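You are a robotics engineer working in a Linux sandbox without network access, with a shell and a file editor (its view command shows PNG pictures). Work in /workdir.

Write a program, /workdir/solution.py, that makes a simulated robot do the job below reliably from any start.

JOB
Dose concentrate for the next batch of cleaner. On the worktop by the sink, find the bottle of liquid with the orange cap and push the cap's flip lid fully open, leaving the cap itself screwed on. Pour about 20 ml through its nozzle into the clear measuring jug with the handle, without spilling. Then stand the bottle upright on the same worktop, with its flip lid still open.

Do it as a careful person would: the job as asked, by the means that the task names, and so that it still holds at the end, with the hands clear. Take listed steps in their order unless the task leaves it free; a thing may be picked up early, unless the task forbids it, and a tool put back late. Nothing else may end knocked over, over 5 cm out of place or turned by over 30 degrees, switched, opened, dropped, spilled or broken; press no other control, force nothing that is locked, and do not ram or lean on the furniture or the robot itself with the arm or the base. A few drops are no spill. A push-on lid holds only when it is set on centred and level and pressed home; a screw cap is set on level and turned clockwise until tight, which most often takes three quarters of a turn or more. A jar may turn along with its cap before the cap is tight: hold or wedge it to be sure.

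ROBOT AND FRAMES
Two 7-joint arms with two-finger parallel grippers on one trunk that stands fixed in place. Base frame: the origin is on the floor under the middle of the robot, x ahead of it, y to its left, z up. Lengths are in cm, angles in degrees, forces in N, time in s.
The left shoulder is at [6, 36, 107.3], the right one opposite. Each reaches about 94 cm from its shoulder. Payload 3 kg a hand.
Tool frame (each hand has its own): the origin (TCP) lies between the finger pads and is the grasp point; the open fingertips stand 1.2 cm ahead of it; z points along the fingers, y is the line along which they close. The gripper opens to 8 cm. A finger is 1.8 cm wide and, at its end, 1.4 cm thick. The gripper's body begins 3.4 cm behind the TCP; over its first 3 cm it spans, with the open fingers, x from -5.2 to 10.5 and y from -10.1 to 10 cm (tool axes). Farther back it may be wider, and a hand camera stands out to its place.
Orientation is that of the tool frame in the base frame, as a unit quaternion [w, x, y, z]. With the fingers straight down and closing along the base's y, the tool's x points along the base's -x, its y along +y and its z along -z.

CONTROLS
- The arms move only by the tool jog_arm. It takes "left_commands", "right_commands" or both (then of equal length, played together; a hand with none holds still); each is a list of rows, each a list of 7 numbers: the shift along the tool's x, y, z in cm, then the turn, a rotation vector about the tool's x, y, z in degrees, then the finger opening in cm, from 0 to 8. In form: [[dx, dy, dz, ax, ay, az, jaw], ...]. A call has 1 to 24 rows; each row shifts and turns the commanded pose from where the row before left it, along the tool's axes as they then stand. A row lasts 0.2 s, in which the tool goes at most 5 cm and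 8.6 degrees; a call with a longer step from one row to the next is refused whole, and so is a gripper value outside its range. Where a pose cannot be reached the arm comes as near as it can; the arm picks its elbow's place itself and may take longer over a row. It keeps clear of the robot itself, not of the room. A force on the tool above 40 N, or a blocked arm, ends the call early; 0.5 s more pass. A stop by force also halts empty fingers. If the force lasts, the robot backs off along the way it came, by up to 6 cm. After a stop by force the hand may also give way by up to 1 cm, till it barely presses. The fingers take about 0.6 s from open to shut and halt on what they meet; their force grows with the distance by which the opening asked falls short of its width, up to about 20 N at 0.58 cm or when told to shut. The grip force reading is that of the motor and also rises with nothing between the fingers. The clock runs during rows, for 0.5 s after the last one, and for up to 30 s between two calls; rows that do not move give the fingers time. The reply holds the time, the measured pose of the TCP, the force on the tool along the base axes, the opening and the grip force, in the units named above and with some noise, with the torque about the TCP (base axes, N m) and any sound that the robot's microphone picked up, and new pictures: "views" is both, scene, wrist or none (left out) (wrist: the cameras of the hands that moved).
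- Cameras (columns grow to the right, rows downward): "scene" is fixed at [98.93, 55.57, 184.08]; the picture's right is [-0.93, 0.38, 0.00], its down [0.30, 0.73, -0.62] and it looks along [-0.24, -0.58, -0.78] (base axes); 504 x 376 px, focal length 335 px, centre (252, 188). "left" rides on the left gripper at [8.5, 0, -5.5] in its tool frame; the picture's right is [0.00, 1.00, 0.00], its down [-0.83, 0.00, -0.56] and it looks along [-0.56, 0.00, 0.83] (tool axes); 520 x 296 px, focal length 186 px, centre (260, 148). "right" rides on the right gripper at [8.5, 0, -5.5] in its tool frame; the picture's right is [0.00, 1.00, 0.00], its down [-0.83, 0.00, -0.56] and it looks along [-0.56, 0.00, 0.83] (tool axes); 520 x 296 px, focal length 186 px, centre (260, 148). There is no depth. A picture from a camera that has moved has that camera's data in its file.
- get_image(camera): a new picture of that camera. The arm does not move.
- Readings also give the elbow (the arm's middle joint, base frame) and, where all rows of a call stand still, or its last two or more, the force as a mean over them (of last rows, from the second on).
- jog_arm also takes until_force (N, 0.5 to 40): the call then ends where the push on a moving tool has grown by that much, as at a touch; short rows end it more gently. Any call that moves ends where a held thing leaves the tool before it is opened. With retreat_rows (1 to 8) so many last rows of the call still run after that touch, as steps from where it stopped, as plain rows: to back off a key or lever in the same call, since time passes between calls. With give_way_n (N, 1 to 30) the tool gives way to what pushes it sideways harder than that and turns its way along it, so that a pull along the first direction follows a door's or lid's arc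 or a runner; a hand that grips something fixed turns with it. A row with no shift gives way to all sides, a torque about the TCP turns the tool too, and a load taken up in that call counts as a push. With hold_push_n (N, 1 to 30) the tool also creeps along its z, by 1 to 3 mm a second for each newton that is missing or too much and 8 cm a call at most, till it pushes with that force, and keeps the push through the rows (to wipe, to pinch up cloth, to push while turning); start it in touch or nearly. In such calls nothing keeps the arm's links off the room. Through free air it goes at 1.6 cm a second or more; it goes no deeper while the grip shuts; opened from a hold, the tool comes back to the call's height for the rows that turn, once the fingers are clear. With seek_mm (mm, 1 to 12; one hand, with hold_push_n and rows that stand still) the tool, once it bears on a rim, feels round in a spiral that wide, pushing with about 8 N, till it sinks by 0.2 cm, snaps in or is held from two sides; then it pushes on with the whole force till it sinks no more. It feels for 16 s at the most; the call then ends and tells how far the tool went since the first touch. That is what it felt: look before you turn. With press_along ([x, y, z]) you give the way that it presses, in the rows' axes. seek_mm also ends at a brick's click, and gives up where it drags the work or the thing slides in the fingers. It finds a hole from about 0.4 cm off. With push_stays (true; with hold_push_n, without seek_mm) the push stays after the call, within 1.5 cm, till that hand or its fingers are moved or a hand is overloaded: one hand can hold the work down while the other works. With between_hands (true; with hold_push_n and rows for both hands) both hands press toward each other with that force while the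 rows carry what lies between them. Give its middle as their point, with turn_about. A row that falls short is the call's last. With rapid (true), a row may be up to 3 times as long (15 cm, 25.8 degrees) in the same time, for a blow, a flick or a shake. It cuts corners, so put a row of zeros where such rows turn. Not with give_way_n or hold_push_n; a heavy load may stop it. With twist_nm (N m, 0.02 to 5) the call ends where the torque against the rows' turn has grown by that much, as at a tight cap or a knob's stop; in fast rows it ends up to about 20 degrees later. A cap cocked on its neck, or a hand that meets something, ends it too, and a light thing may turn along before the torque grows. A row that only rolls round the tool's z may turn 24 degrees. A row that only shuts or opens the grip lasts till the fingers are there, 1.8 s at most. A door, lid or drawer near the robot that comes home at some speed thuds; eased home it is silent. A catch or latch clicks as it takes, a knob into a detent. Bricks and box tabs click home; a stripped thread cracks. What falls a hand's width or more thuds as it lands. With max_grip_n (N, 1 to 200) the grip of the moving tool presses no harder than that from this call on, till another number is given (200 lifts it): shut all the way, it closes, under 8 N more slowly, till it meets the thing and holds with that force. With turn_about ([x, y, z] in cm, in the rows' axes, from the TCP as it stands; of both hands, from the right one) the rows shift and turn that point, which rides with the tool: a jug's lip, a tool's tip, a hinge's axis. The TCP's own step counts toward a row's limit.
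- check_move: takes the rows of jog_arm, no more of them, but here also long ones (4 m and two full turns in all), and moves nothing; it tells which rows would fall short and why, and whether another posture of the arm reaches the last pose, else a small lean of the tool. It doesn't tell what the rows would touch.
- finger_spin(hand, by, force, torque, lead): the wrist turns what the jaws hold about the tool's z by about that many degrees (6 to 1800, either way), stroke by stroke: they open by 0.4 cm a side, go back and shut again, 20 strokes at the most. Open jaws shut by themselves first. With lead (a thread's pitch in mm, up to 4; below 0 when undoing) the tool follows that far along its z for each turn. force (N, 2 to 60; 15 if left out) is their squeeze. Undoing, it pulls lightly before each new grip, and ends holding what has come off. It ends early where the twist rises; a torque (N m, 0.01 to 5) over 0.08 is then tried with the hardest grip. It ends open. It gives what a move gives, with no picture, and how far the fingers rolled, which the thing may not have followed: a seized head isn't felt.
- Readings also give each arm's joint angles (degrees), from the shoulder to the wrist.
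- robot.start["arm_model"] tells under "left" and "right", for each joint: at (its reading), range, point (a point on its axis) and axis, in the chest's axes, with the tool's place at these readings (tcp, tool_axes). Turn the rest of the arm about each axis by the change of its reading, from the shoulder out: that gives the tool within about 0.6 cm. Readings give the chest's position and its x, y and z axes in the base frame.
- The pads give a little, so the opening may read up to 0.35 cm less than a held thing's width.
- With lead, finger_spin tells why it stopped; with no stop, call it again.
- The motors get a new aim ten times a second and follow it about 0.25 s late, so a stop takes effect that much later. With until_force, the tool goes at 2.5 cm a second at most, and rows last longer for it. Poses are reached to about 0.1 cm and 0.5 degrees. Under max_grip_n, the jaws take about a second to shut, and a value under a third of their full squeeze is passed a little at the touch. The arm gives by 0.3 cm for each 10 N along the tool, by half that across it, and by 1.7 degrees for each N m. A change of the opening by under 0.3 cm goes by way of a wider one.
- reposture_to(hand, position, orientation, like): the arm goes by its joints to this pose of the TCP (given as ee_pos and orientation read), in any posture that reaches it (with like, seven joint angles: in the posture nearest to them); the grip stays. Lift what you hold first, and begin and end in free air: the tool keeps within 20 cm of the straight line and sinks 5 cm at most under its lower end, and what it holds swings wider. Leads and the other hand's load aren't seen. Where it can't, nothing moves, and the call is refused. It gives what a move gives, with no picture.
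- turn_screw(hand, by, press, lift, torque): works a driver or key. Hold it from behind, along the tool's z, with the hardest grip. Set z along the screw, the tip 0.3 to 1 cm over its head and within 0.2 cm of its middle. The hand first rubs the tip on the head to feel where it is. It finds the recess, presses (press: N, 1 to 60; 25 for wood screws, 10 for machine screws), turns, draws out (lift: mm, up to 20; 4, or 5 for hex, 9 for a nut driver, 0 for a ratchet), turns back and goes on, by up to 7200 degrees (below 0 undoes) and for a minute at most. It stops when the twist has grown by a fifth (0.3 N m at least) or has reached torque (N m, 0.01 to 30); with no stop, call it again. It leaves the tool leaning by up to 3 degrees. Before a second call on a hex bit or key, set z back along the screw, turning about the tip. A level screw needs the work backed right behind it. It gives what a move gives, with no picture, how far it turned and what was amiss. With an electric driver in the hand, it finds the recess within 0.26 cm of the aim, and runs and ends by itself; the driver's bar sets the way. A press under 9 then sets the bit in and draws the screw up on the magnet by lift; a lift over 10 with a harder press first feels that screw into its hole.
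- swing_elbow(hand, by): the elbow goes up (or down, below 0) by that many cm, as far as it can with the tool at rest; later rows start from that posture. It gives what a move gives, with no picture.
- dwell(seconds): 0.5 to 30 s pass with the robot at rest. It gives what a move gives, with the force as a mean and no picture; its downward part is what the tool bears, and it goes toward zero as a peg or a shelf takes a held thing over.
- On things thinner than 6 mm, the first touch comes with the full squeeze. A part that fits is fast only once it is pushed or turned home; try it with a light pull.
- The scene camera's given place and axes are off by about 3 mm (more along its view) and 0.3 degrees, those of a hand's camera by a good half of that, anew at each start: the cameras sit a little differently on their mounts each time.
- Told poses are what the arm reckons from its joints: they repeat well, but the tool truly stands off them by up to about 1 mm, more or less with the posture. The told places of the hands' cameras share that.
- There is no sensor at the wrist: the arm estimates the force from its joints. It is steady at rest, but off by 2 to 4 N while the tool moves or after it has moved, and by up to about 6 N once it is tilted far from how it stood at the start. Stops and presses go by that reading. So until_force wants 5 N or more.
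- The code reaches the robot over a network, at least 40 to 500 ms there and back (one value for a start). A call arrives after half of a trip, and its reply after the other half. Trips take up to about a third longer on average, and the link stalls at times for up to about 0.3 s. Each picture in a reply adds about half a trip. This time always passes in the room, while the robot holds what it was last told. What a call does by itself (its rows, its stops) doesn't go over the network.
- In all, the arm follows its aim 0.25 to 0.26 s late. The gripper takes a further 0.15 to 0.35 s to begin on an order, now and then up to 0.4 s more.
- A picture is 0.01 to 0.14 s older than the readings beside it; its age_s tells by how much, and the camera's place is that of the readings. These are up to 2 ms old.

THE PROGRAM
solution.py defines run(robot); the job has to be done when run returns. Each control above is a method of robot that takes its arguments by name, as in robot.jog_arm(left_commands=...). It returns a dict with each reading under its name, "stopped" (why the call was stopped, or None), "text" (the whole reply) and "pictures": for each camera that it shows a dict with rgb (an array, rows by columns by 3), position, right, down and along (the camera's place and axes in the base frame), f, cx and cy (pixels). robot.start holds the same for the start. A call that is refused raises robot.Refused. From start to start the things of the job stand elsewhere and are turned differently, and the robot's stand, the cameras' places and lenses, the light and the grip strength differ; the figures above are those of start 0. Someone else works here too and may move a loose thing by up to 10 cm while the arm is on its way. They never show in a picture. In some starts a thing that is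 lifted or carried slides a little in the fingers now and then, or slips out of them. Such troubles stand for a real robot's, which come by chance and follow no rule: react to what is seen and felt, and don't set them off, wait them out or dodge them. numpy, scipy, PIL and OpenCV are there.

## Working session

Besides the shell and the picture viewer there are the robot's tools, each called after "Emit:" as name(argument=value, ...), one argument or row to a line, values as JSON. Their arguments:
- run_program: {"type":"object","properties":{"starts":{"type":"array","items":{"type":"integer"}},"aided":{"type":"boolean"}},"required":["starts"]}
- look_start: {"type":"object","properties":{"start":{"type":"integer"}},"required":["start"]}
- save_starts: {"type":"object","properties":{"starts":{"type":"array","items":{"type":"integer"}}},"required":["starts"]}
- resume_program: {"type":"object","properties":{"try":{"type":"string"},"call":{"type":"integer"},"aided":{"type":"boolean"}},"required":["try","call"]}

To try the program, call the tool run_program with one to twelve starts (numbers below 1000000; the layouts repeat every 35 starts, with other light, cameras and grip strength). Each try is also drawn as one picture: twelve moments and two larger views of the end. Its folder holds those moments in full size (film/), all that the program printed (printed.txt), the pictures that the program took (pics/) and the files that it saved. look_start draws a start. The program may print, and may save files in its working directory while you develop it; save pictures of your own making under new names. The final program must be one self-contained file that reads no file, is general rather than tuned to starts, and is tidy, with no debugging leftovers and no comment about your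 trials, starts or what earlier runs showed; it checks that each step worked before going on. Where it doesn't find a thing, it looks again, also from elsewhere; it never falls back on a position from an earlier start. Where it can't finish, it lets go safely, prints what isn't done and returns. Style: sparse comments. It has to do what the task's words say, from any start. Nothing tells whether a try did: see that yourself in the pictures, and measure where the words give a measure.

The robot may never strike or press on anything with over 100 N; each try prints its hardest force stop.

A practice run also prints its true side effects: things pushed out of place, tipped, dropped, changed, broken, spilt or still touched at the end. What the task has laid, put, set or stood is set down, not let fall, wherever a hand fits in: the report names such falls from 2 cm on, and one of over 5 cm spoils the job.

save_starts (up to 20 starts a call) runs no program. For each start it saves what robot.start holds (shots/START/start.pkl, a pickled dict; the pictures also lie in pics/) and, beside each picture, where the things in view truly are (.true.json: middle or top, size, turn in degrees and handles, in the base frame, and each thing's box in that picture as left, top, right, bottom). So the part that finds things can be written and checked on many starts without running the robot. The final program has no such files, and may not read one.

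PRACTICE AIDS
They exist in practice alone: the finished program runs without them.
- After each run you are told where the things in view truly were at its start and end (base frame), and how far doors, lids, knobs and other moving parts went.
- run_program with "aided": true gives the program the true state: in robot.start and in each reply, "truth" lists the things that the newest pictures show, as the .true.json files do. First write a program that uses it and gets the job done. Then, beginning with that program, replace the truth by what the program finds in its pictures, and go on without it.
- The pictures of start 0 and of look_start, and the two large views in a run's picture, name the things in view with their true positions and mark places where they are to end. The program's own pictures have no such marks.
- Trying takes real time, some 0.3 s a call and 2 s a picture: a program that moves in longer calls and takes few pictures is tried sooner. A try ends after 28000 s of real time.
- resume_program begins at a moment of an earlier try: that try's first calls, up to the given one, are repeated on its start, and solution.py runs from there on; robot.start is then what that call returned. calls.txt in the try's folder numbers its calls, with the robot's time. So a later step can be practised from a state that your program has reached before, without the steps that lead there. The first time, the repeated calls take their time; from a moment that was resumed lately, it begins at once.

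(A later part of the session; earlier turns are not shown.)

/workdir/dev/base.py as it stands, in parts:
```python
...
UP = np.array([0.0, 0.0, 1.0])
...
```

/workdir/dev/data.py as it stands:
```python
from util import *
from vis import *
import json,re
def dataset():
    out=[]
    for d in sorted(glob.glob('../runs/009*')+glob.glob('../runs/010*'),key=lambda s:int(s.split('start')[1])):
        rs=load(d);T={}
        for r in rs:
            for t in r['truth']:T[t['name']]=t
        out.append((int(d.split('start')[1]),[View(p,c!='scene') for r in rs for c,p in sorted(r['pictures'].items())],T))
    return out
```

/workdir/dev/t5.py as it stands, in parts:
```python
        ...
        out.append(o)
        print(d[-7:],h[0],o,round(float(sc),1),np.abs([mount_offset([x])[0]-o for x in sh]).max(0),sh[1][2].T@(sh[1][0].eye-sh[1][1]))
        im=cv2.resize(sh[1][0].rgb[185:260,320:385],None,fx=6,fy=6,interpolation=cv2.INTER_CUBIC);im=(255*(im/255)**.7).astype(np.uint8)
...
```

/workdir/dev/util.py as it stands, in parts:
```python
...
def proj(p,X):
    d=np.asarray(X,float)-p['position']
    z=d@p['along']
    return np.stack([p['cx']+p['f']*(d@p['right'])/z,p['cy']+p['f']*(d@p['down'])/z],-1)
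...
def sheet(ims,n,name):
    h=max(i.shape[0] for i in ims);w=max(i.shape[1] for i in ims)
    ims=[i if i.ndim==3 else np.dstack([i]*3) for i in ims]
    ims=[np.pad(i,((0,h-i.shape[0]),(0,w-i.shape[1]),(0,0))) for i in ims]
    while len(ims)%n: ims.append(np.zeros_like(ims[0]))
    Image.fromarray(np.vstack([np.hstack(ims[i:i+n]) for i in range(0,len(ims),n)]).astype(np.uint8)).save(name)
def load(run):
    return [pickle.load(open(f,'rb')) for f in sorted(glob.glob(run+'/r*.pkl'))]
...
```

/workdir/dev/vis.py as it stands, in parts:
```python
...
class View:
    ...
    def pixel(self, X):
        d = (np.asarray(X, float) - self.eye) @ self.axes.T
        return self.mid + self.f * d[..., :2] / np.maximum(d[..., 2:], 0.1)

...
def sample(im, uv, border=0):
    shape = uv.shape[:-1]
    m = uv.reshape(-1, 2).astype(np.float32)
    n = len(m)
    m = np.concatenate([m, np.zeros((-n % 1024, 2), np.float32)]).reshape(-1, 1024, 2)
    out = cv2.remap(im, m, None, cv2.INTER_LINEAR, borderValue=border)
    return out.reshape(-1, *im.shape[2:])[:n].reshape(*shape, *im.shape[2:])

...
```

```bash
cd /workdir/dev; sed -i 's/corners=np.array(.*/corners=np.array([(.9,3.9,.93),(.9,4.82,.93),(.9,4.78,-.5),(-.9,4.79,-.5),(-.9,4.0,-.5)])/; s/,sh\[1\]\[2\].T@(sh\[1\]\[0\].eye-sh\[1\]\[1\]))/)/' t5.py; python t5.py
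```

```text
start11 l [-0.29  0.02  0.12] 12.3 [0.1  0.18 0.05]
start11 r [-0.36  0.05 -0.02] 10.7 [0.04 0.13 0.02]
start16 l [-0.13 -0.01  0.29] 10.4 [0.11 0.02 0.07]
start16 r [-0.02 -0.01 -0.13] 13.8 [0.05 0.06 0.04]
_start0 l [-0.13  0.   -0.22] 11.9 [0.04 0.14 0.02]
_start0 r [-0.3  -0.01  0.11] 10.8 [0.01 0.08 0.02]
_start1 l [-0.22 -0.05  0.22] 9.8 [0.08 0.05 0.06]
_start1 r [-0.25  0.01  0.02] 8.9 [0.02 0.04 0.01]
start12 l [-0.05  0.04  0.13] 8.3 [0.16 0.06 0.12]
start12 r [-0.18 -0.14 -0.16] 10.0 [0.08 0.04 0.05]
start13 l [-0.12  0.14 -0.02] 7.8 [0.07 0.1  0.06]
start13 r [-0.07  0.12  0.31] 11.9 [0.06 0.01 0.06]
_start2 l [ 0.05  0.02 -0.14] 9.6 [0.07 0.12 0.02]
_start2 r [ 0.23  0.   -0.16] 9.9 [0.05 0.06 0.05]
_start3 l [-0.14  0.07 -0.02] 11.3 [0.1  0.11 0.1 ]
_start3 r [-0.17 -0.07  0.02] 12.0 [0.05 0.07 0.04]
_start4 l [ 0.04 -0.04 -0.19] 7.3 [0.05 0.1  0.02]
_start4 r [ 0.    0.04 -0.16] 10.6 [0.06 0.05 0.05]
_start5 l [-0.28 -0.11  0.2 ] 11.0 [0.01 0.14 0.04]
_start5 r [ 0.12 -0.12 -0.08] 9.2 [0.02 0.04 0.06]
_start6 l [0.   0.16 0.  ] 9.7 [0.13 0.17 0.05]
_start6 r [-0.14  0.14  0.18] 10.5 [0.02 0.11 0.02]
_start7 l [-0.16  0.   -0.07] 10.2 [0.17 0.13 0.1 ]
_start7 r [-0.11  0.23 -0.22] 10.8 [0.06 0.04 0.06]
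_start8 l [-0.02  0.17  0.  ] 11.4 [0.07 0.11 0.04]
_start8 r [-0.18  0.    0.37] 10.7 [0.08 0.05 0.04]
_start9 l [0.01 0.08 0.1 ] 10.9 [0.13 0.11 0.08]
_start9 r [-0.23  0.04 -0.02] 9.4 [0.08 0.08 0.02]
[-0.11  0.03  0.02] [0.13 0.09 0.16]
```

```bash
cd /workdir/dev; cat > t7.py <<'E'
from data import *
np.set_printoptions(precision=2,suppress=True,linewidth=200)
ims=[]
def orange(rgb):
    c=cv2.GaussianBlur(rgb.astype(np.float32),(0,0),0.7)+4
    c/=np.median(c/c[...,1:2],axis=(0,1))
    r,g,b=c.transpose(2,0,1)
    return (r-g)/(r+8),(g-b)/(r+8)
for s,V,T in dataset():
    c=np.array(T['orange cap']['centre'])
    o=[]
    for v in (V[2],V[3],V[4]):
        a,b=orange(v.rgb)
        ab=np.dstack([a,b])
        o+=[sample(ab,v.pixel(np.array([c,c-6*UP,c-10*UP]))).ravel()]
    print(s,*o)
    if s in(0,2,5,9,12,16):
        v=V[4];a,b=orange(v.rgb);ims+=[v.rgb,np.clip((a+b)*255,0,255)]
sheet(ims,4,'../pics/m3.png')
E
python t7.py
```

```text
0 [0.4  0.29 0.32 0.31 0.28 0.24] [0.43 0.38 0.31 0.31 0.26 0.19] [0.43 0.4  0.23 0.18 0.31 0.29]
1 [0.42 0.32 0.33 0.29 0.27 0.22] [0.42 0.32 0.31 0.27 0.24 0.19] [0.44 0.37 0.25 0.19 0.3  0.27]
2 [0.41 0.3  0.33 0.32 0.22 0.12] [0.43 0.32 0.31 0.24 0.25 0.19] [0.4  0.36 0.22 0.16 0.28 0.25]
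3 [0.43 0.29 0.29 0.25 0.27 0.22] [0.44 0.38 0.3  0.28 0.26 0.21] [0.42 0.37 0.26 0.2  0.29 0.27]
4 [0.44 0.36 0.33 0.29 0.27 0.23] [0.43 0.33 0.3  0.24 0.25 0.19] [0.43 0.36 0.28 0.24 0.28 0.21]
5 [0.36 0.28 0.3  0.29 0.29 0.25] [0.43 0.34 0.31 0.3  0.24 0.16] [0.39 0.31 0.24 0.2  0.3  0.29]
6 [0.43 0.35 0.31 0.31 0.27 0.19] [0.44 0.36 0.3  0.24 0.26 0.19] [0.43 0.38 0.26 0.21 0.29 0.27]
7 [0.42 0.36 0.3  0.26 0.31 0.28] [0.44 0.36 0.3  0.27 0.25 0.18] [0.44 0.38 0.25 0.18 0.28 0.23]
8 [0.43 0.35 0.32 0.33 0.25 0.18] [0.44 0.38 0.3  0.27 0.26 0.18] [0.43 0.36 0.23 0.16 0.3  0.26]
9 [0.4  0.34 0.31 0.3  0.28 0.25] [0.44 0.36 0.28 0.23 0.26 0.19] [0.43 0.31 0.27 0.23 0.28 0.24]
11 [0.4  0.34 0.29 0.26 0.31 0.27] [0.42 0.31 0.28 0.21 0.1  0.06] [0.44 0.35 0.17 0.11 0.16 0.1 ]
12 [0.4  0.25 0.31 0.29 0.27 0.2 ] [0.44 0.35 0.29 0.23 0.29 0.25] [0.44 0.36 0.29 0.24 0.31 0.27]
13 [0.39 0.27 0.32 0.32 0.23 0.14] [0.42 0.31 0.32 0.29 0.25 0.19] [0.44 0.37 0.25 0.21 0.3  0.26]
16 [0.43 0.3  0.32 0.3  0.25 0.16] [0.43 0.32 0.31 0.27 0.22 0.15] [0.44 0.41 0.26 0.19 0.21 0.16]
```

View /workdir/pics/m3.png

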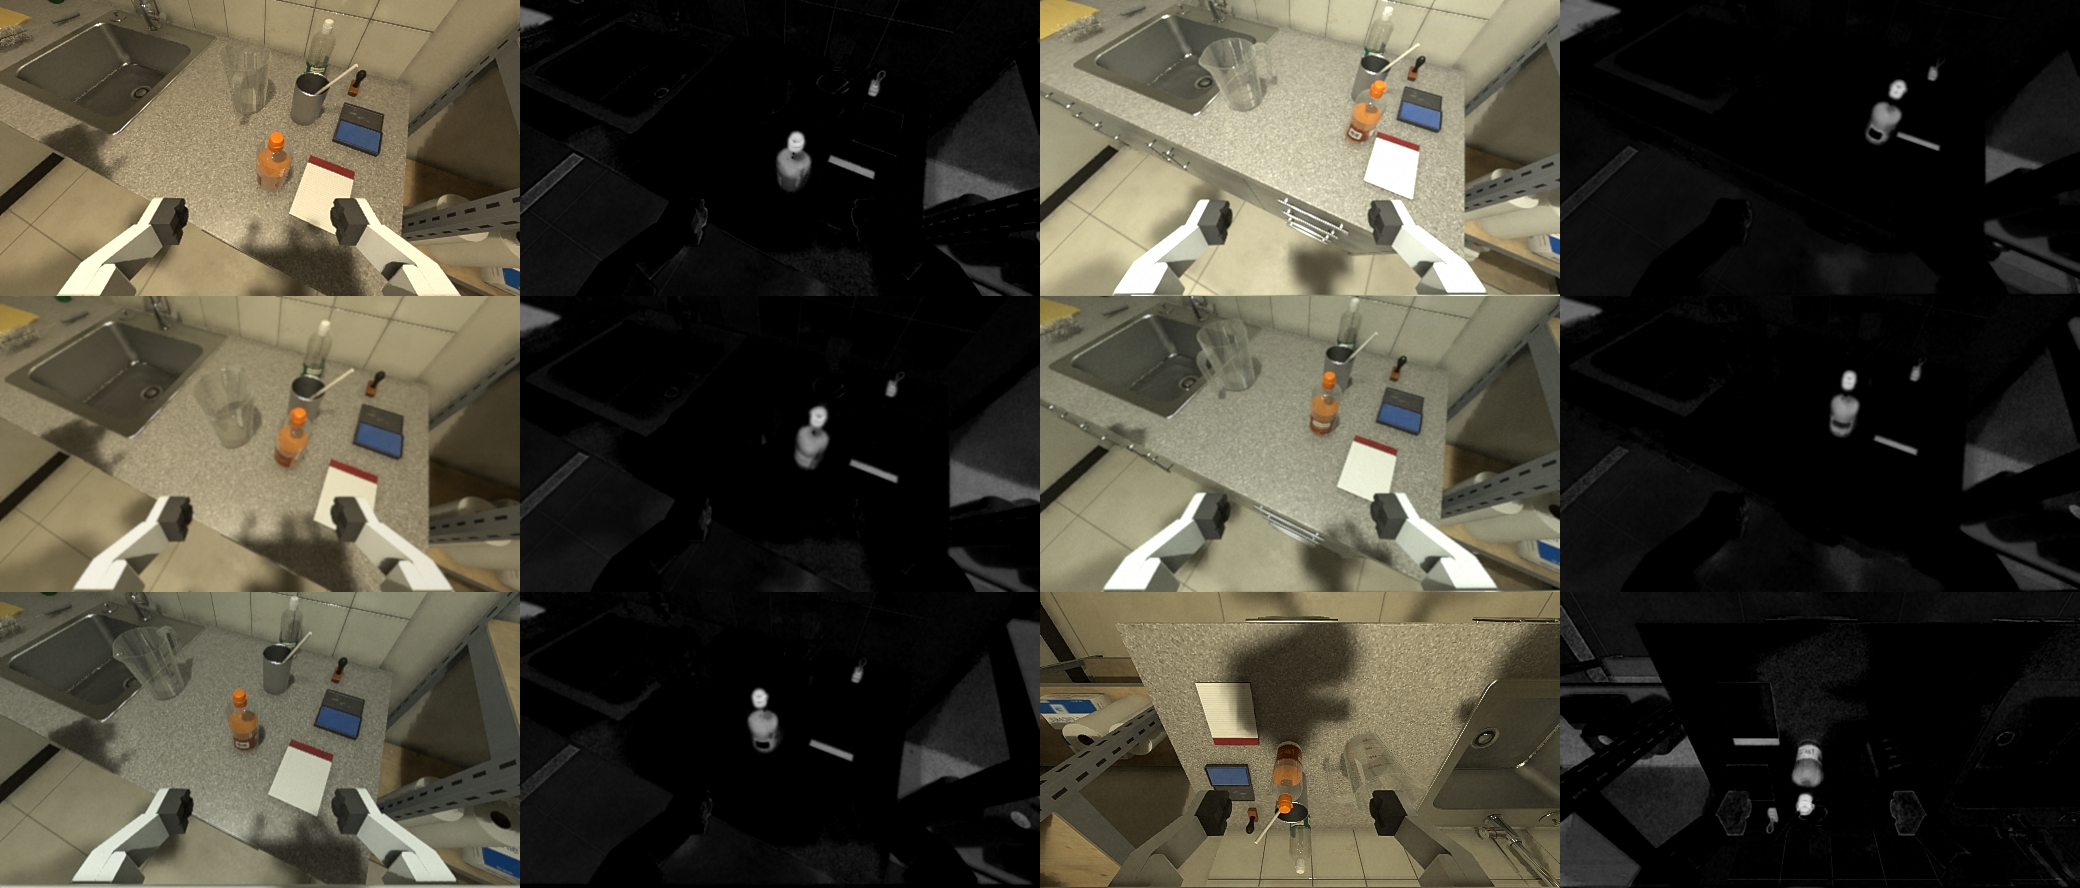

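```bash
mkdir -p /workdir/dev/s; cd /workdir/dev; cat > s/a.py <<'E'
"""Open the orange flip lid, dose 20 ml into the measuring jug and stand the bottle up again."""
from dataclasses import dataclass
from functools import cached_property

import cv2
import numpy as np
from scipy.optimize import least_squares
from scipy.spatial.transform import Rotation

DOSE = 20.0
UP = np.array([0.0, 0.0, 1.0])
SIDE = {'right': 1, 'left': -1}
OTHER = {'right': 'left', 'left': 'right'}

# Sizes in cm. The bottle is located by its deck: the top of the cap, level with the hinge.
BOTTLE_R, LIQUID_R, DECK_H, GRIP_H = 3.2, 3.1, 15.8, 9.5
CAP_R, HINGE_R, NOZZLE_H, LID_OPEN = 1.29, 1.25, 0.55, 150
JUG, POT = (4.86, 5.85, 14.45), (3.37, 3.8, 10.9)  # foot radius, rim radius, height


class Trouble(Exception):
    """A step did not work out."""


def unit(v):
    v = np.asarray(v, float)
    return v / np.linalg.norm(v, axis=-1, keepdims=True)


def heading(deg):
    a = np.radians(deg)
    return np.stack([np.cos(a), np.sin(a), 0 * a], -1)


def azimuth(v):
    return np.degrees(np.arctan2(v[..., 1], v[..., 0]))


def apart(a, b):
    return np.linalg.norm((a - b)[..., :2], axis=-1)


def wrap(deg):
    return (deg + 180) % 360 - 180


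def turn(axis, deg):
    return Rotation.from_rotvec(unit(axis) * np.radians(deg)).as_matrix()


def facing(az, down=0):
    """Tool axes with the camera on top and the fingers pitched down."""
    return turn(UP, az) @ turn([0, 1, 0], down) @ np.array([[0, 0, 1], [0, -1, 0], [1, 0, 0]])


def ring(r, z=0.0, n=36):
    return r * heading(np.arange(n) * 360 / n) + z * UP


def lattice(step, n, dims=2):
    g = np.mgrid[(slice(-n, n + 1),) * dims].reshape(dims, -1).T * step
    return np.pad(g, ((0, 0), (0, 3 - dims)))


def sample(image, uv):
    flat = uv.reshape(-1, 2).astype(np.float32)
    padded = np.pad(flat, ((0, -len(flat) % 1024), (0, 0))).reshape(-1, 1024, 2)
    out = cv2.remap(image, padded, None, cv2.INTER_LINEAR)
    return out.reshape(-1, *image.shape[2:])[:len(flat)].reshape(uv.shape[:-1] + image.shape[2:])


def blur(image, sigma):
    return cv2.GaussianBlur(image, (0, 0), sigma)


def gradient(image):
    return np.dstack([cv2.Scharr(image, cv2.CV_32F, 1, 0), cv2.Scharr(image, cv2.CV_32F, 0, 1)])


E
cat > s/b.py <<'E'
# ---------------------------------------------------------------- seeing

class View:
    def __init__(self, camera, picture, offset=(0, 0, 0)):
        self.camera = camera
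        self.rgb = np.asarray(picture['rgb'], np.float32)
        self.axes = np.array([picture['right'], picture['down'], picture['along']], float)
        self.eye = np.array(picture['position'], float) + np.asarray(offset) @ self.axes
        self.f = picture['f']
        self.mid = np.array([picture['cx'], picture['cy']]) - 0.5

    def pixel(self, points):
        d = (points - self.eye) @ self.axes.T
        return self.mid + self.f * d[..., :2] / np.maximum(d[..., 2:], 0.1)

    def ray(self, uv):
        return unit(np.append((uv - self.mid) / self.f, 1) @ self.axes)

    @cached_property
    def grey(self):
        return np.log(self.rgb.mean(2) + 20)

    @cached_property
    def clear(self):
        """1 where the open fingers do not hide the scene."""
        mask = np.ones(self.rgb.shape[:2], np.float32)
        finger = np.array([(66, 46), (104, 46), (190, 125), (215, 150), (125, 150), (88, 102), (66, 90)])
        for s in (-1, 1) if self.camera in SIDE else ():
            cv2.fillPoly(mask, [(finger * [s, 1] * self.f / 186.4 + self.mid).astype(np.int32)], 0)
        return mask

    @cached_property
    def balanced(self):
        c = blur(self.rgb, 0.7) + 4
        dull = c[c[..., 0] < 1.3 * c[..., 1]]
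        return c / np.median(dull / dull[:, 1:2], axis=0)

    @cached_property
    def orange(self):
        r, g, b = self.balanced.transpose(2, 0, 1)
        return np.clip(np.minimum(r - b, 4 * np.minimum(r - g, g - b)) / (r + 8), 0, 1)

    @cached_property
    def edges(self):
        gx, gy = gradient(blur(self.grey, 0.8)).transpose(2, 0, 1)
        t = blur(np.dstack([gx * gx - gy * gy, 2 * gx * gy, gx * gx + gy * gy]), 1.1)
        e = t[..., :2] / (t[..., 2:] + 1.5 * np.median(t[..., 2]))
        return (e - blur(e, 8)) * self.clear[..., None]

    def runs_along(self, points, tangents):
        """How well the picture's edges follow these bits of curve."""
        uv = self.pixel(points)
        d = self.pixel(points + 0.05 * tangents) - uv
        e, du, dv = sample(self.edges, uv), d[..., 0], d[..., 1]
        return (e[..., 0] * (dv * dv - du * du) - e[..., 1] * 2 * du * dv) / (du * du + dv * dv + 1e-12)


def mount_offset(views):
    """Where a hand camera really sits, in its own axes, from the outline of the open finger pads."""
    pad = np.array([(1.01, 3.9, .91), (1.01, 4.82, .91), (1.01, 4.78, -.52), (-.79, 4.79, -.52), (-.79, 4, -.52)])
    pad = (pad - [8.5, 0, -5.5]) @ np.array([[0, 1, 0], [-.826, 0, -.563], [-.563, 0, .826]]).T
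    t = np.linspace(0.15, 0.85, 8)[:, None, None]
    points = pad[:-1] * (1 - t) + pad[1:] * t
    outward = unit(np.diff(pad[:, :2] / pad[:, 2:], axis=0))[:, ::-1] * [1, -1]
    slope = gradient(blur(np.mean([v.grey for v in views], axis=0), 0.8))
    best = np.zeros(3)
    for step in (0.06, 0.012):
        offsets, score = best + lattice(step, 8, 3), 0
        for s in (-1, 1):
            d = points * [s, 1, 1] - offsets[:, None, None]
            uv = views[0].mid + views[0].f * d[..., :2] / d[..., 2:]
            score = score + (sample(slope, uv) * outward * [s, 1]).sum((1, 2, 3))
        best = offsets[score.argmax()]
    return best


def bottle_score(views, decks):
    """An orange knob over a wider column of orange liquid."""
    rim = np.radians(np.linspace(-20, 200, 6))
    probes = [(r * np.cos(a), r * np.sin(a), -0.3, w / 6) for a in rim for r, w in ((1, 0.7), (1.9, -0.6))]
    probes += [(x, -0.8, -0.3, 0.15) for x in (-0.5, 0.5)]
    probes += [(s * x, 0, z, w) for s in (-1, 1) for z in (-7, -10) for x, w in ((2.2, 0.25), (4.2, -0.25))]
    probes, total = np.array(probes), 0
    for view in views:
        ray = unit(decks - view.eye)
        across = unit(np.cross(ray, UP))
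        basis = np.stack([across, np.cross(across, ray), UP + 0 * ray], 1)
        total = total + sample(view.orange, view.pixel(decks[:, None] + probes[:, :3] @ basis)) @ probes[:, 3]
    return total / len(views)


def find_bottle(views):
    """The deck of the upright bottle, or None."""
    guesses = []
    for view in views:
        _, _, stats, middles = cv2.connectedComponentsWithStats((view.orange > 0.62).astype(np.uint8))
        for i in np.argsort(-stats[1:, cv2.CC_STAT_AREA])[:12] + 1:
            guesses.append(view.eye + np.arange(5, 150, 0.4)[:, None] * view.ray(middles[i]) + 0.3 * UP)
    if not guesses:
        return None
    decks = np.concatenate(guesses)
    for step in (0.3, 0.1, 0):
        score = bottle_score(views, decks)
        decks = decks[score.argmax()] + lattice(step, 6, 3)
    note('bottle', decks[0], score.max())
    return decks[0] if score.max() > 0.45 else None


def vessel_score(views, feet, shape):
    r0, r1, h = shape
    feet, t, total = feet[:, None], np.linspace(0.05, 0.95, 10)[:, None], 0
    for view in views:
        for r, z, n, weight in ((r1, h, 48, 1), (r0, 0.2, 24, 0.4)):
            total = total + weight * view.runs_along(feet + ring(r, z, n), np.cross(UP, ring(1, 0, n))).mean(1)
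        d = view.eye - feet
        cos = (r0 + (r1 - r0) * d[..., 2] / h) / apart(view.eye, feet)
        for s in (-1, 1):
            out = heading(azimuth(d) + s * np.degrees(np.arccos(np.minimum(cos, 1))))
            wall = (r1 - r0) * out + h * UP
            total = total + 0.3 * view.runs_along(feet + r0 * out + t * wall, wall / h).mean(1) * (cos[:, 0] < 1)
    return total / len(views)


def find_vessel(views, shape, around, reach):
    """The middle of the foot of a round vessel on the worktop, or None."""
    feet = around + lattice(0.4, int(reach / 0.4))
    score = np.concatenate([vessel_score(views, part, shape) for part in np.array_split(feet, 16)])
    best = feet[score.argmax()]
    rival = score[apart(feet, best) > 2].max()
    feet = best + lattice(0.1, 4)
    score = vessel_score(views, feet, shape)
    note('vessel', feet[score.argmax()], score.max(), rival)
    return feet[score.argmax()] if score.max() > max(0.22, 1.15 * rival) else None


def handle_directions(views, foot):
    """Every direction in which the jug's handle may point."""
    directions = np.arange(0, 360, 3.0)
    out = heading(directions)[:, None, None]
    across = np.cross(UP, out)
    bar = foot + 9.5 * out + np.linspace(4, 11.5, 12)[:, None] * UP
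    arm = foot + np.linspace(6.5, 8.7, 6)[:, None] * out + 13.3 * UP
    total = 0
    for view in views:
        for points, along, weight in ((bar, UP, 1), (arm, out, 0.6)):
            aside = unit(np.cross(points - view.eye, along)) * np.array([-.7, -.45, .45, .7])[:, None, None]
            total = total + weight * view.runs_along(points + aside, along).mean((1, 2))
    note('handle', directions[total.argmax()], total.max() / len(views))
    return directions[total > 0.7 * total.max()]


def bare_worktop(views, around, reach=40, step=0.2):
    """Points of the worktop and their distance to anything that is not its bare, speckled surface."""
    def texture(view, cells):
        uv = view.pixel(cells)
        g = sample(view.grey, uv)
        return blur(g, 0.7) - blur(g, 2), sample(view.clear, uv)

    def agreement(cells):
        maps, out = [texture(v, cells) for v in views], []
        for i, (a, seen_a) in enumerate(maps):
            for j, (b, seen_b) in enumerate(maps[:i]):
                if views[i].camera == views[j].camera:
                    ga, gb = gradient(a), gradient(b)
                    xx, yy = blur(ga * gb, 5).transpose(2, 0, 1)
                    xy = blur((ga * gb[..., ::-1]).sum(2), 5)
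                    energy = np.sqrt(blur((ga * ga).sum(2), 5) * blur((gb * gb).sum(2), 5)) + 1e-9
                    out.append((xx + yy - np.hypot(xx - yy, xy)) / energy * (blur(seen_a * seen_b, 3) > 0.9))
        return np.array(out)

    def grid(n):
        return around + lattice(step, n).reshape(2 * n + 1, -1, 3)

    heights = np.arange(-0.9, 1, 0.15)
    fit = [(np.maximum(agreement(grid(90) + dz * UP), 0) ** 2).mean() for dz in heights]
    cells = grid(int(reach / step)) + heights[np.argmax(fit)] * UP
    match = np.max([agreement(cells + dz * UP).max(0) for dz in (-0.15, 0, 0.15)], axis=0)
    bare = cv2.morphologyEx((match > 0.25).astype(np.uint8), cv2.MORPH_CLOSE, np.ones((9, 9)))
    room = cv2.distanceTransform(np.pad(bare, 1), cv2.DIST_L2, 5)[1:-1, 1:-1] * step
    bare_worktop.dbg = match, bare
    return cells[::5, ::5].reshape(-1, 3), room[::5, ::5].ravel()


E
cat > d2.py <<'E'
import pickle,glob,time,sys
from util import sheet,load,pose,crop
import numpy as np
np.set_printoptions(precision=2,suppress=True,linewidth=200)
NOTES=[]
def note(*a):NOTES.append(a)
for f in sorted(glob.glob('/workdir/dev/s/[a-y].py')):exec(compile(open(f).read(),f,'exec'))
def runs(*pats):
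    return sorted([d for p in pats for d in glob.glob('/workdir/runs/'+p)],key=lambda s:int(s.split('start')[1]))
def truth(rs):
    T={}
    for r in rs:
        for t in r.get('truth') or []:T[t['name']]=t
    return T
def offsets(rs):
    o={h:mount_offset([View(h,r['pictures'][h]) for r in rs if h in r['pictures']]) for h in SIDE};o['scene']=np.zeros(3);return o
E
cat > t8.py <<'E'
from d2 import *
ims=[]
for d in runs('009*','010*'):
    rs=load(d);T=truth(rs);o=offsets(rs);NOTES.clear();t=time.time()
    V=[View(c,p,o[c]) for r in rs for c,p in r['pictures'].items()]
    c=find_bottle(V);ct=np.array(T['orange cap']['centre']);ct[2]=106.8
    cells,room=bare_worktop(V,c-DECK_H*UP)
    a=np.array([80,0,cells[0,2]])
    J=find_vessel(V,JUG,a,30);j=T['measuring jug'];Jt=np.array(j['centre'])-1.52*heading(j['yaw'])
    H=handle_directions(V,J)
    print(d[-7:],c-ct,round(NOTES[0][2],2),'z',cells[0,2].round(2),(J-Jt)[:2],np.array(NOTES[1][2:]),wrap(H-j['yaw']),round(NOTES[2][2],2),round(time.time()-t,1))
    m,b=bare_worktop.dbg
    ims.append(np.dstack([np.clip(m*400,0,255)]*2+[b*200])[::-1,::-1])
sheet(ims,5,'../pics/m4.png')
E
python t8.py
```

```text
_start0 [ 0.12  0.04 -0.04] 1.05 z 91.11 [0.03 0.03] [0.47 0.24] [-2.  1.  4.] 0.22 2.6
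_start1 [-0.04  0.19  0.27] 1.06 z 90.97 [0.06 0.08] [0.59 0.21] [-2.  1.  4.] 0.18 3.5
_start2 [ 0.16 -0.05  0.23] 1.1 z 90.93 [0.1  0.02] [0.59 0.24] [-2.  1.  4.  7. 13.] 0.17 2.6
_start3 [-0.08 -0.02  0.09] 1.01 z 90.64 [0.05 0.02] [0.49 0.2 ] [-11.  -8.  -2.   1.] 0.19 4.4
_start4 [ 0.15 -0.05  0.08] 0.98 z 91.08 [ 0.02 -0.08] [0.48 0.21] [  3.   6.   9.  12. -12.  -9.  -3.   0.] 0.15 3.0
_start5 [0.05 0.16 0.05] 1.01 z 91.05 [0.2  0.06] [0.55 0.22] [-4. -1.  2.] 0.2 2.2
_start6 [-0.08 -0.13  0.25] 1.07 z 91.1 [ 0.07 -0.11] [0.52 0.22] [-4. -1.  2.  8. 11.] 0.17 2.2
_start7 [ 0.14  0.02 -0.03] 1.01 z 90.97 [0.1  0.14] [0.53 0.2 ] [-2.  1.] 0.12 4.1
_start8 [-0.01  0.09 -0.05] 1.13 z 90.8 [0.3  0.24] [0.52 0.25] [10. 13. 34. 37.  1.  7.] 0.12 2.4
_start9 [ 0.12 -0.17  0.18] 1.11 z 90.88 [0.28 0.1 ] [0.57 0.26] [-3.  0.] 0.29 2.3
start11 [ 0.22 -0.03 -0.44] 0.98 z 91.01 [ 0.07 -0.05] [0.49 0.19] [0. 3.] 0.14 3.4
start12 [-0.01 -0.06  0.07] 1.09 z 90.92 [0.12 0.19] [0.64 0.29] [ 4. -2.  1.] 0.26 2.4
start13 [0.12 0.07 0.17] 0.98 z 90.87 [ 0.24 -0.02] [0.51 0.2 ] [153. 156. 159.  -3.   0.   3.] 0.17 2.5
start16 [ 0.16 -0.07  0.  ] 1.02 z 90.7 [ 0.19 -0.17] [0.49 0.17] [0. 3.] 0.18 4.2
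```

View /workdir/pics/m4.png

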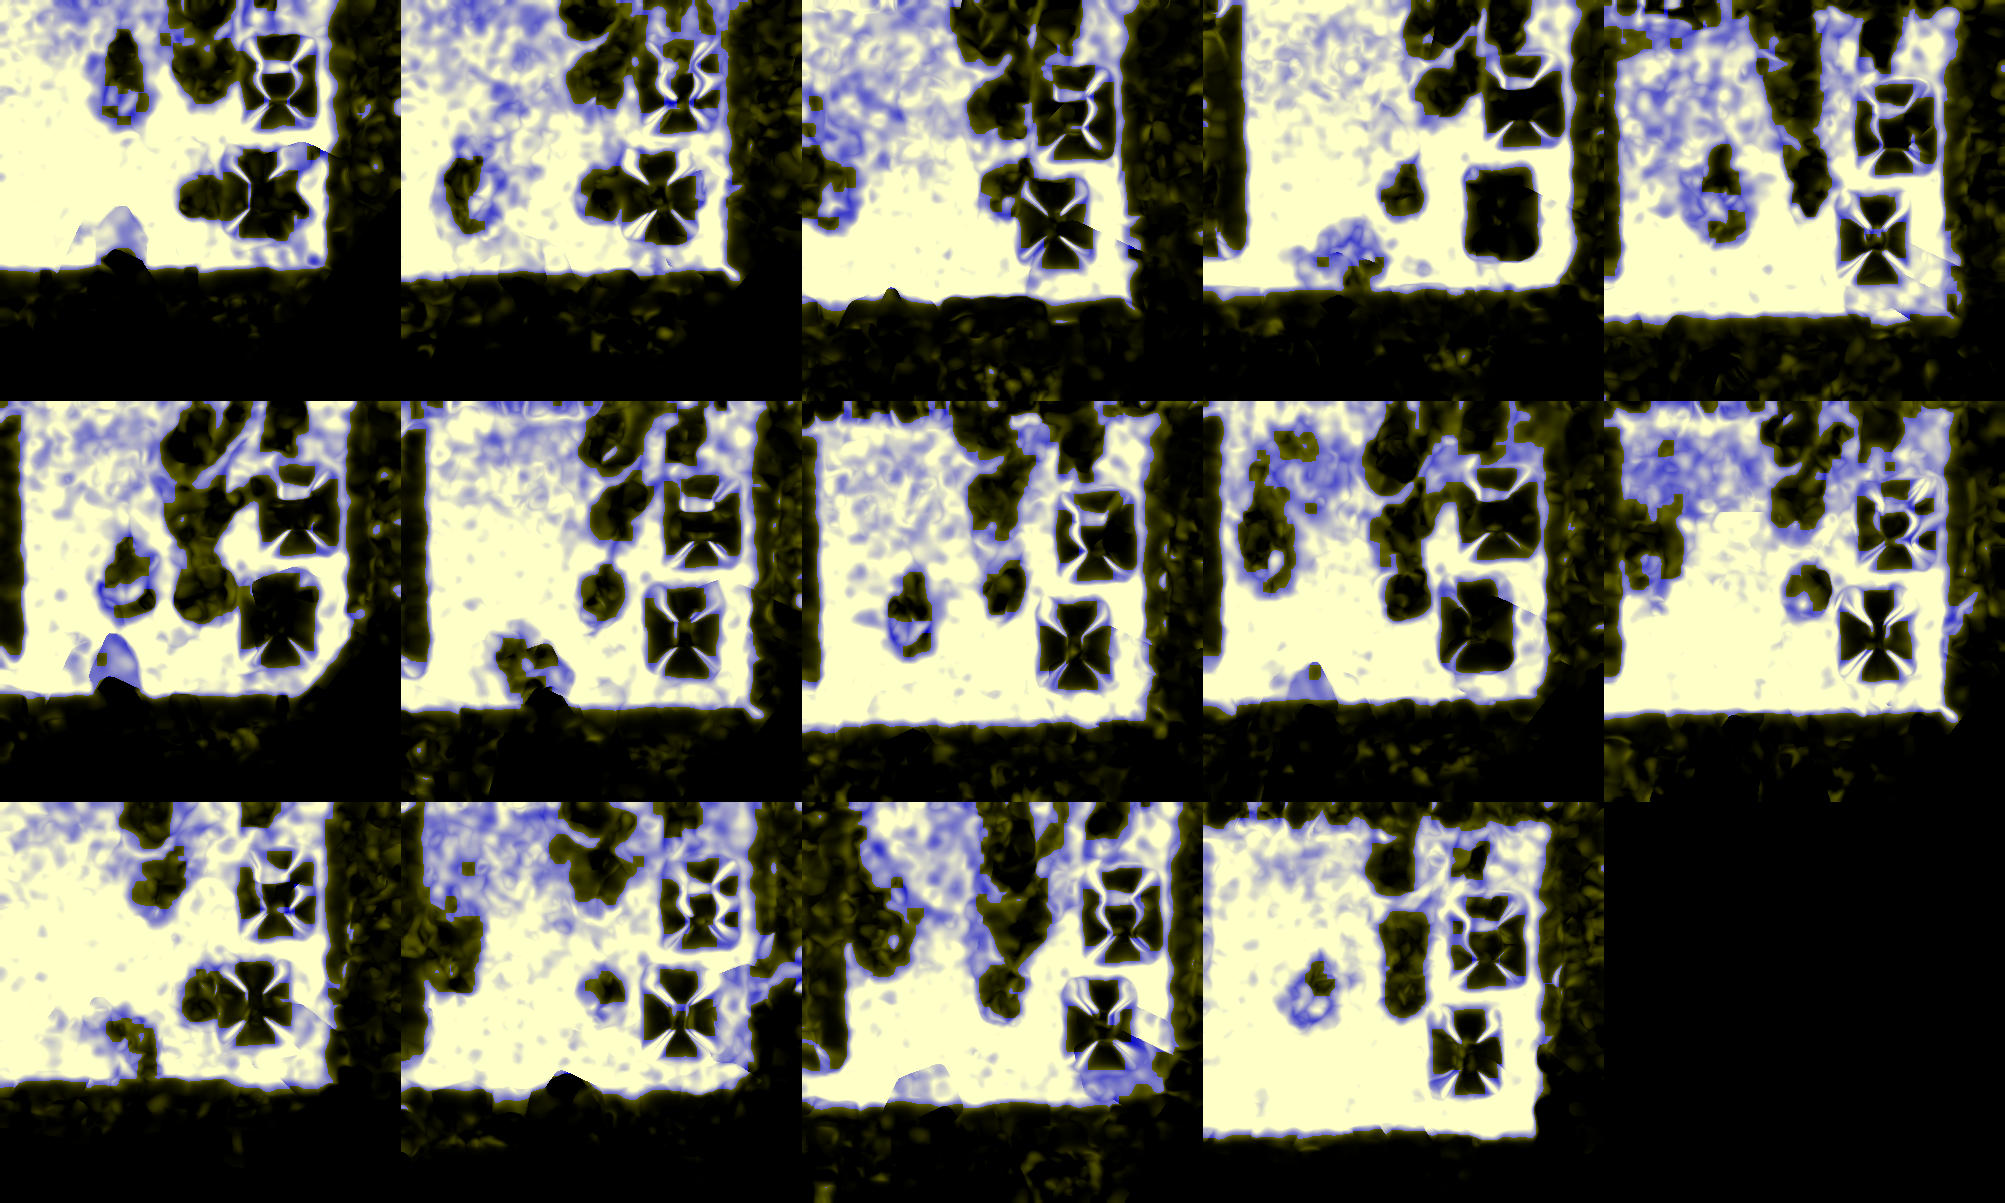

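```bash
cd /workdir/dev; cat > t9.py <<'E'
from d2 import *
o=offsets(load('../runs/010_start0'))
DIRS=ring(1,0,72)[:,:2]
def parts(tab,lid,k):
    base=np.vstack([ring(k[0],-k[1]),ring(k[0],-0.1),ring(k[0]-.1,0)])
    nozzle=np.vstack([ring(k[2],0,12),ring(k[3],k[4],12)])
    hinge=np.vstack([ring(k[5],t,12)[:,[0,2,1]] for t in(-k[6],k[6])])+[-k[7],0,k[16]]
    dome=np.vstack([ring(k[8],0.03),ring(k[8]-.02,0.4),ring(k[9],k[10]-.12),ring(k[9]-.15,k[10])])
    lip=np.array([(s,t,z) for s in(1,k[11]) for t in(-k[12],k[12]) for z in(k[13],k[14])])
    h=np.array([-k[7],0,k[16]]);S=turn([0,-1,0],lid)
    R=turn(UP,tab)
    return [p@R.T for p in(base,nozzle,hinge,(dome-h)@S.T+h,(lip-h)@S.T+h)]
def outline(view,deck):
    r,g,b=view.balanced.transpose(2,0,1)
    hot=(view.orange>0.6).astype(np.uint8)
    n,lab=cv2.connectedComponents(hot)
    ids=sample(lab.astype(np.float32),view.pixel(deck+ring(.6,-.7)).round()).astype(int)
    i=np.bincount(ids[ids>0]).argmax()
    near=cv2.dilate((lab==i).astype(np.uint8),np.ones((7,7)))
    d=r-b
    m=cv2.resize((d/np.maximum(cv2.dilate(d*(lab==i),np.ones((7,7))),1))*near,None,fx=3,fy=3)>0.5
    c=max(cv2.findContours(m.astype(np.uint8),cv2.RETR_EXTERNAL,cv2.CHAIN_APPROX_NONE)[0],key=len)[:,0]
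    return (c[::3]-1)/3
def res(view,pts,deck,P):
    pr=pts@DIRS.T
    return np.min([(pr-(view.pixel(deck+p)@DIRS.T).max(0)).max(1) for p in P],0)
D=[]
for d in('004_start0','005_start0','006_start0'):
    for i,r in enumerate(load('../runs/'+d)):
        if 'right' not in r['pictures']:continue
        T=truth([r]);b=T.get('concentrate bottle')
        if not b or b['tilt']>2:continue
        v=View('right',r['pictures']['right'],o['right']);c=np.array(T['orange cap']['centre'])+.5*UP
        lid=T['flip lid of the concentrate bottle']['now']
        if np.linalg.norm(v.eye-c)>18:continue
        print(d,i,c,b['yaw']-90,lid)
        D.append((d,v,c,b['yaw']-90,lid))
E
python t9.py
```

```text
004_start0 1 [ 70.1 -14.5 106.8] 28.0 -0.0
004_start0 2 [ 70.1 -14.5 106.8] 28.0 -0.0
004_start0 3 [ 70.1 -14.4 106.8] 64.0 -0.0
004_start0 4 [ 70.1 -14.4 106.8] 64.0 -0.0
004_start0 5 [ 70.1 -14.5 106.8] -260.0 -0.0
004_start0 6 [ 70.8 -14.7 106.8] -261.0 -0.0
004_start0 7 [ 70.1 -14.2 106.9] -225.0 -0.0
004_start0 8 [ 70.4 -14.1 106.8] -225.0 -0.0
004_start0 9 [ 70.4 -14.1 106.8] -226.0 -0.0
005_start0 1 [ 70.4 -14.1 106.8] -226.0 -0.0
005_start0 2 [ 70.4 -14.1 106.8] -226.0 -0.0
005_start0 3 [ 70.5 -14.3 106.8] -226.0 -0.0
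005_start0 4 [ 70.5 -14.2 106.8] -226.0 -0.0
005_start0 5 [ 70.4 -14.2 106.8] -226.0 -0.0
005_start0 6 [ 70.5 -14.3 106.8] -226.0 1.0
005_start0 7 [ 70.5 -14.3 106.8] -226.0 12.2
005_start0 8 [ 70.4 -14.1 106.8] -226.0 23.4
005_start0 9 [ 70.4 -14.1 106.8] -226.0 36.5
005_start0 10 [ 70.4 -14.1 106.8] -226.0 55.0
005_start0 11 [ 70.4 -14.1 106.8] -226.0 73.3
005_start0 12 [ 70.4 -14.1 106.8] -226.0 95.1
005_start0 13 [ 70.4 -14.1 106.8] -226.0 114.0
005_start0 14 [ 70.4 -14.1 106.8] -226.0 133.9
006_start0 0 [ 70.4 -14.1 106.8] -226.0 133.9
006_start0 1 [ 70.5 -14.3 106.8] -225.0 150.0
006_start0 2 [ 70.5 -14.3 106.8] -225.0 150.0
006_start0 3 [ 70.6 -14.3 106.8] -225.0 150.0
006_start0 4 [ 70.4 -14.1 106.8] -226.0 150.0
006_start0 5 [ 70.4 -14.1 124.8] -226.0 150.0
006_start0 19 [ 89.5  -3.7 125. ] -251.0 150.0
```

```bash
cd /workdir/dev; sed -i 's/^        print(d,i,c.*$//' t9.py; cat >> t9.py <<'E'
D=[D[i] for i in(0,1,2,3,4,5,6,7,8,18,22,27,28)]
O=[outline(v,c)[::2] for _,v,c,_,_ in D]
k0=np.array([1.29,1.5,.27,.17,.55,.15,.4,1.25,1.19,1.05,1.0,1.5,.45,.1,.3,0,0])
def f(x):
    k=x[:17];dc=x[17:].reshape(-1,3)
    return np.concatenate([res(v,pts,c+e,parts(t,l,k)) for (_,v,c,t,l),pts,e in zip(D,O,dc)]+[(k-k0)*3,dc.ravel()*5,[(k[0]-1.29)*1000]])
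s=least_squares(f,np.r_[k0,np.zeros(3*len(D))],max_nfev=15)
print(s.x[:17],s.x[17:].reshape(-1,3),np.std(s.fun))
ims=[]
for (_,v,c,t,l),pts,e in zip(D,O,s.x[17:].reshape(-1,3)):
    im=cv2.resize(v.rgb[20:170,190:410].astype(np.uint8),None,fx=3,fy=3,interpolation=cv2.INTER_CUBIC)
    for p in parts(t,l,s.x[:17]):
        h=cv2.convexHull(((v.pixel(c+e+p)-[190,20])*3+1).round().astype(np.int32));cv2.polylines(im,[h],True,(0,255,255))
    ims.append(im)
sheet([ims[i] for i in(0,1,3,5,7,8,9,11,12)],3,'../pics/m5.png')
E
python t9.py
```

```text
[1.29 1.43 0.24 0.22 0.58 0.05 2.54 1.36 1.18 0.99 1.12 1.45 0.45 0.23 0.32 0.   0.08] [[ 0.34  0.37  0.  ]
 [ 0.14  0.16 -0.01]
 [ 0.03  0.17  0.04]
 [ 0.18  0.13  0.03]
 [ 0.07  0.19  0.02]
 [ 0.15  0.09  0.01]
 [ 0.05  0.24  0.08]
 [ 0.13  0.1   0.04]
 [ 0.12  0.13  0.02]
 [ 0.94  1.06 -0.96]
 [ 0.83  1.05 -0.89]
 [ 0.66  0.9  -0.65]
 [ 0.2   0.29 -0.05]] 1.5347863367023933
```

View /workdir/pics/m5.png

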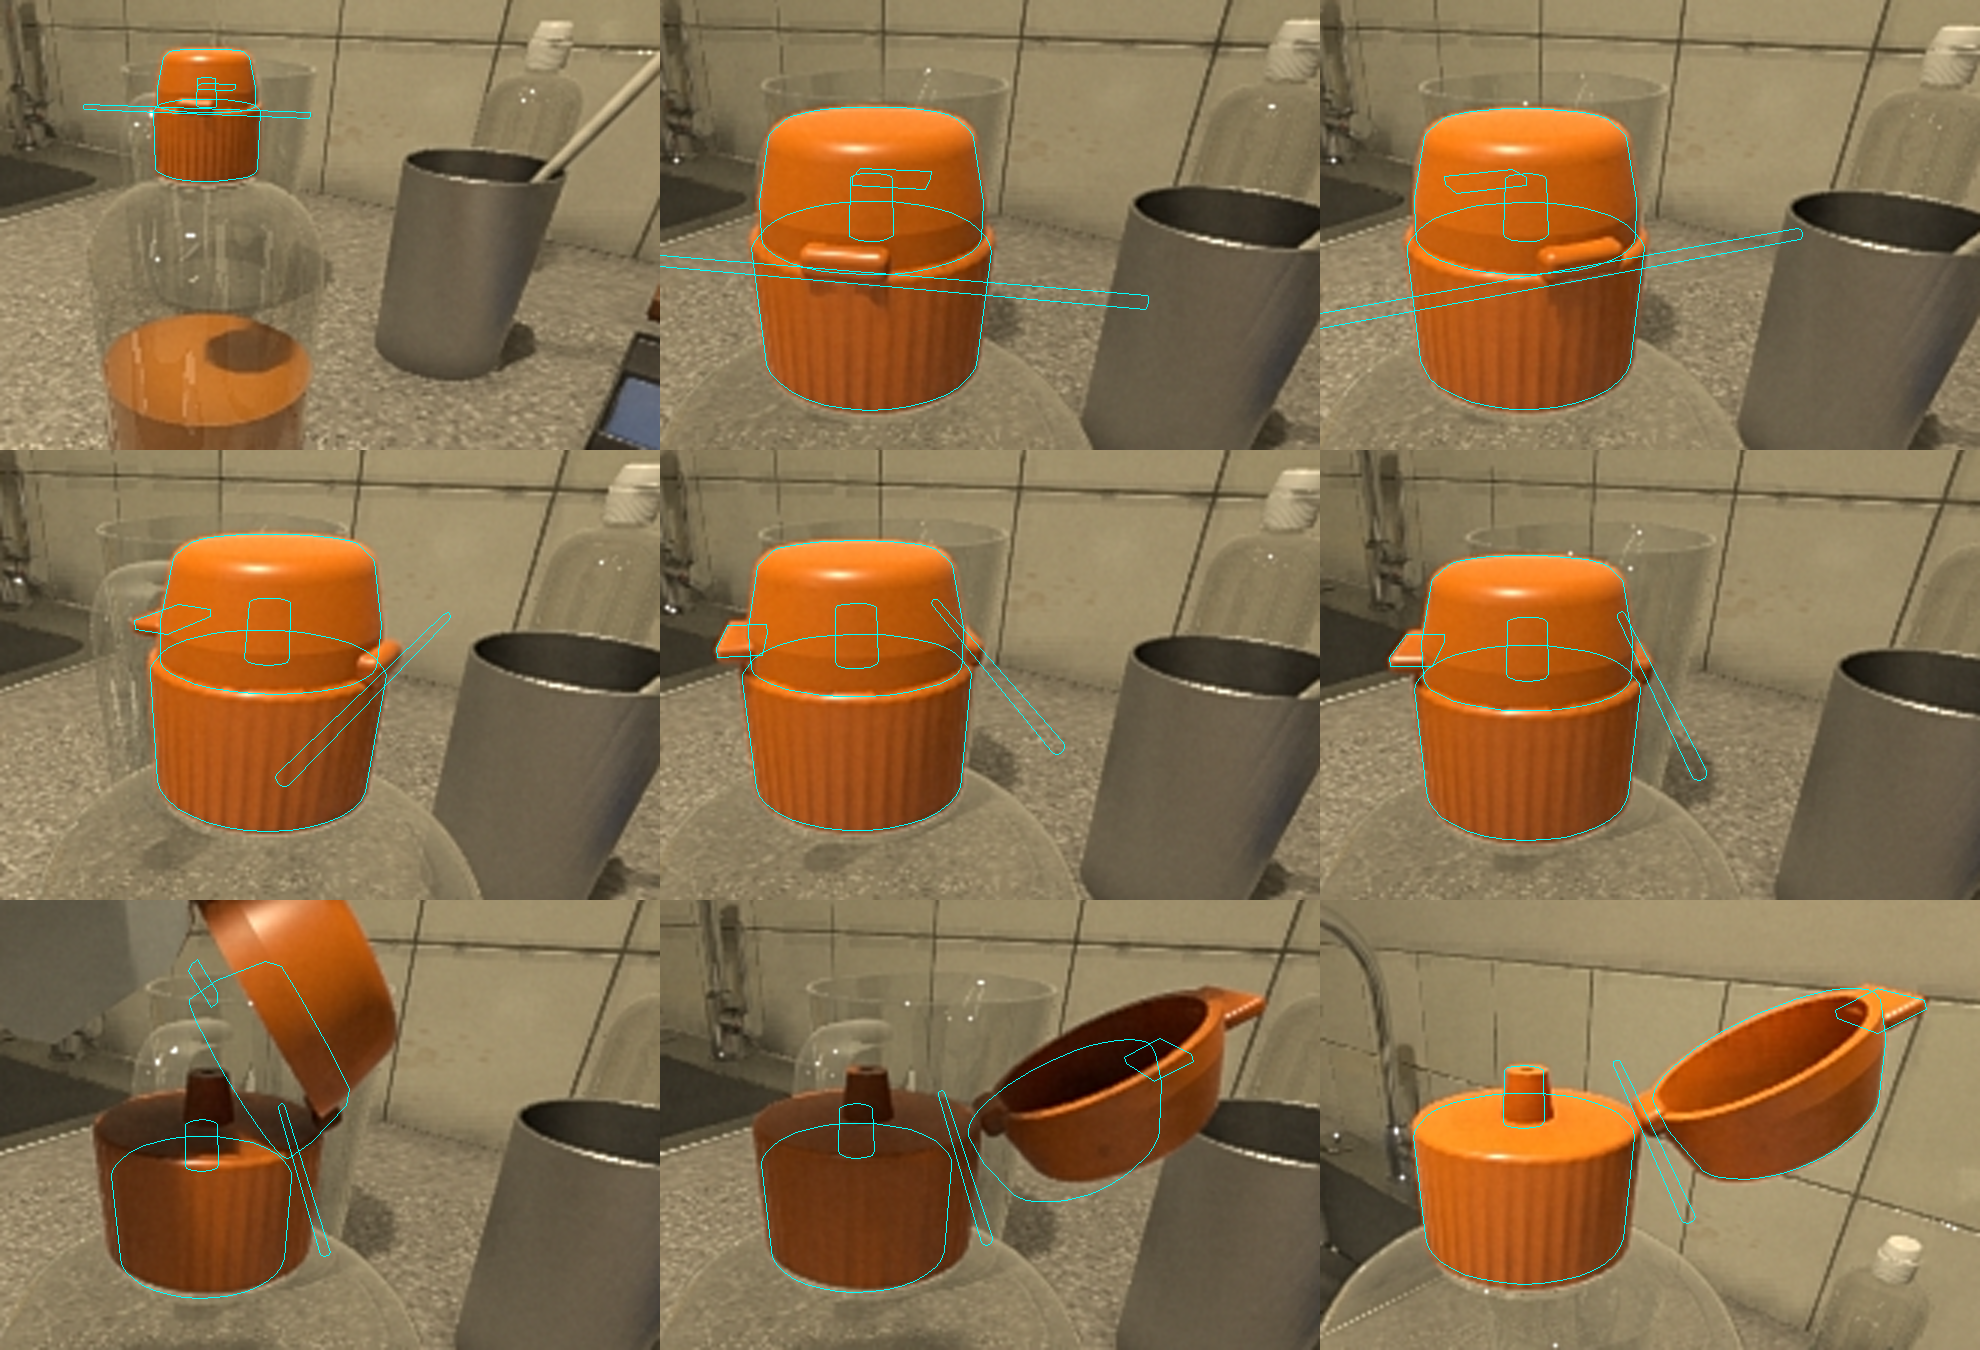

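```bash
cd /workdir/dev; python - <<'E'
s=open('t9.py').read()
a=s.index('def outline');b=s.index('def res(')
s=s[:a]+'''def outline(view,deck):
    r,g,b=view.balanced.transpose(2,0,1)
    red=(r-(g+b)/2)/(r+4)
    m=cv2.resize(red,None,fx=3,fy=3)>0.38
    uv=view.pixel(deck-0.6*UP)*3+1
    c=max(cv2.findContours(m.astype(np.uint8),cv2.RETR_EXTERNAL,cv2.CHAIN_APPROX_NONE)[0],key=lambda c:cv2.pointPolygonTest(c,uv.tolist(),True))[:,0]
    c=(c[::3]-1)/3
    return c[c[:,1]>2]
'''+s[b:]
s=s.replace('[(k-k0)*3,','[(k-k0)*10,[(k[6]-.36)*100],')
open('t9.py','w').write(s)
E
python t9.py
```

```text
[ 1.29  1.38  0.    0.36  0.65  0.11  0.36  1.46  1.15  1.02  1.14  1.73  0.12  0.18  0.37 -0.    0.1 ] [[ 0.42  0.45 -0.09]
 [ 0.15  0.17 -0.05]
 [ 0.03  0.19  0.01]
 [ 0.18  0.14 -0.02]
 [ 0.06  0.2   0.  ]
 [ 0.18  0.11 -0.04]
 [ 0.04  0.23  0.06]
 [ 0.14  0.12 -0.01]
 [ 0.12  0.13 -0.02]
 [ 0.43  0.27 -0.33]
 [ 0.63  0.72 -0.67]
 [ 0.38  0.45 -0.29]
 [ 0.31  0.47 -0.17]] 2.162879891498865
```

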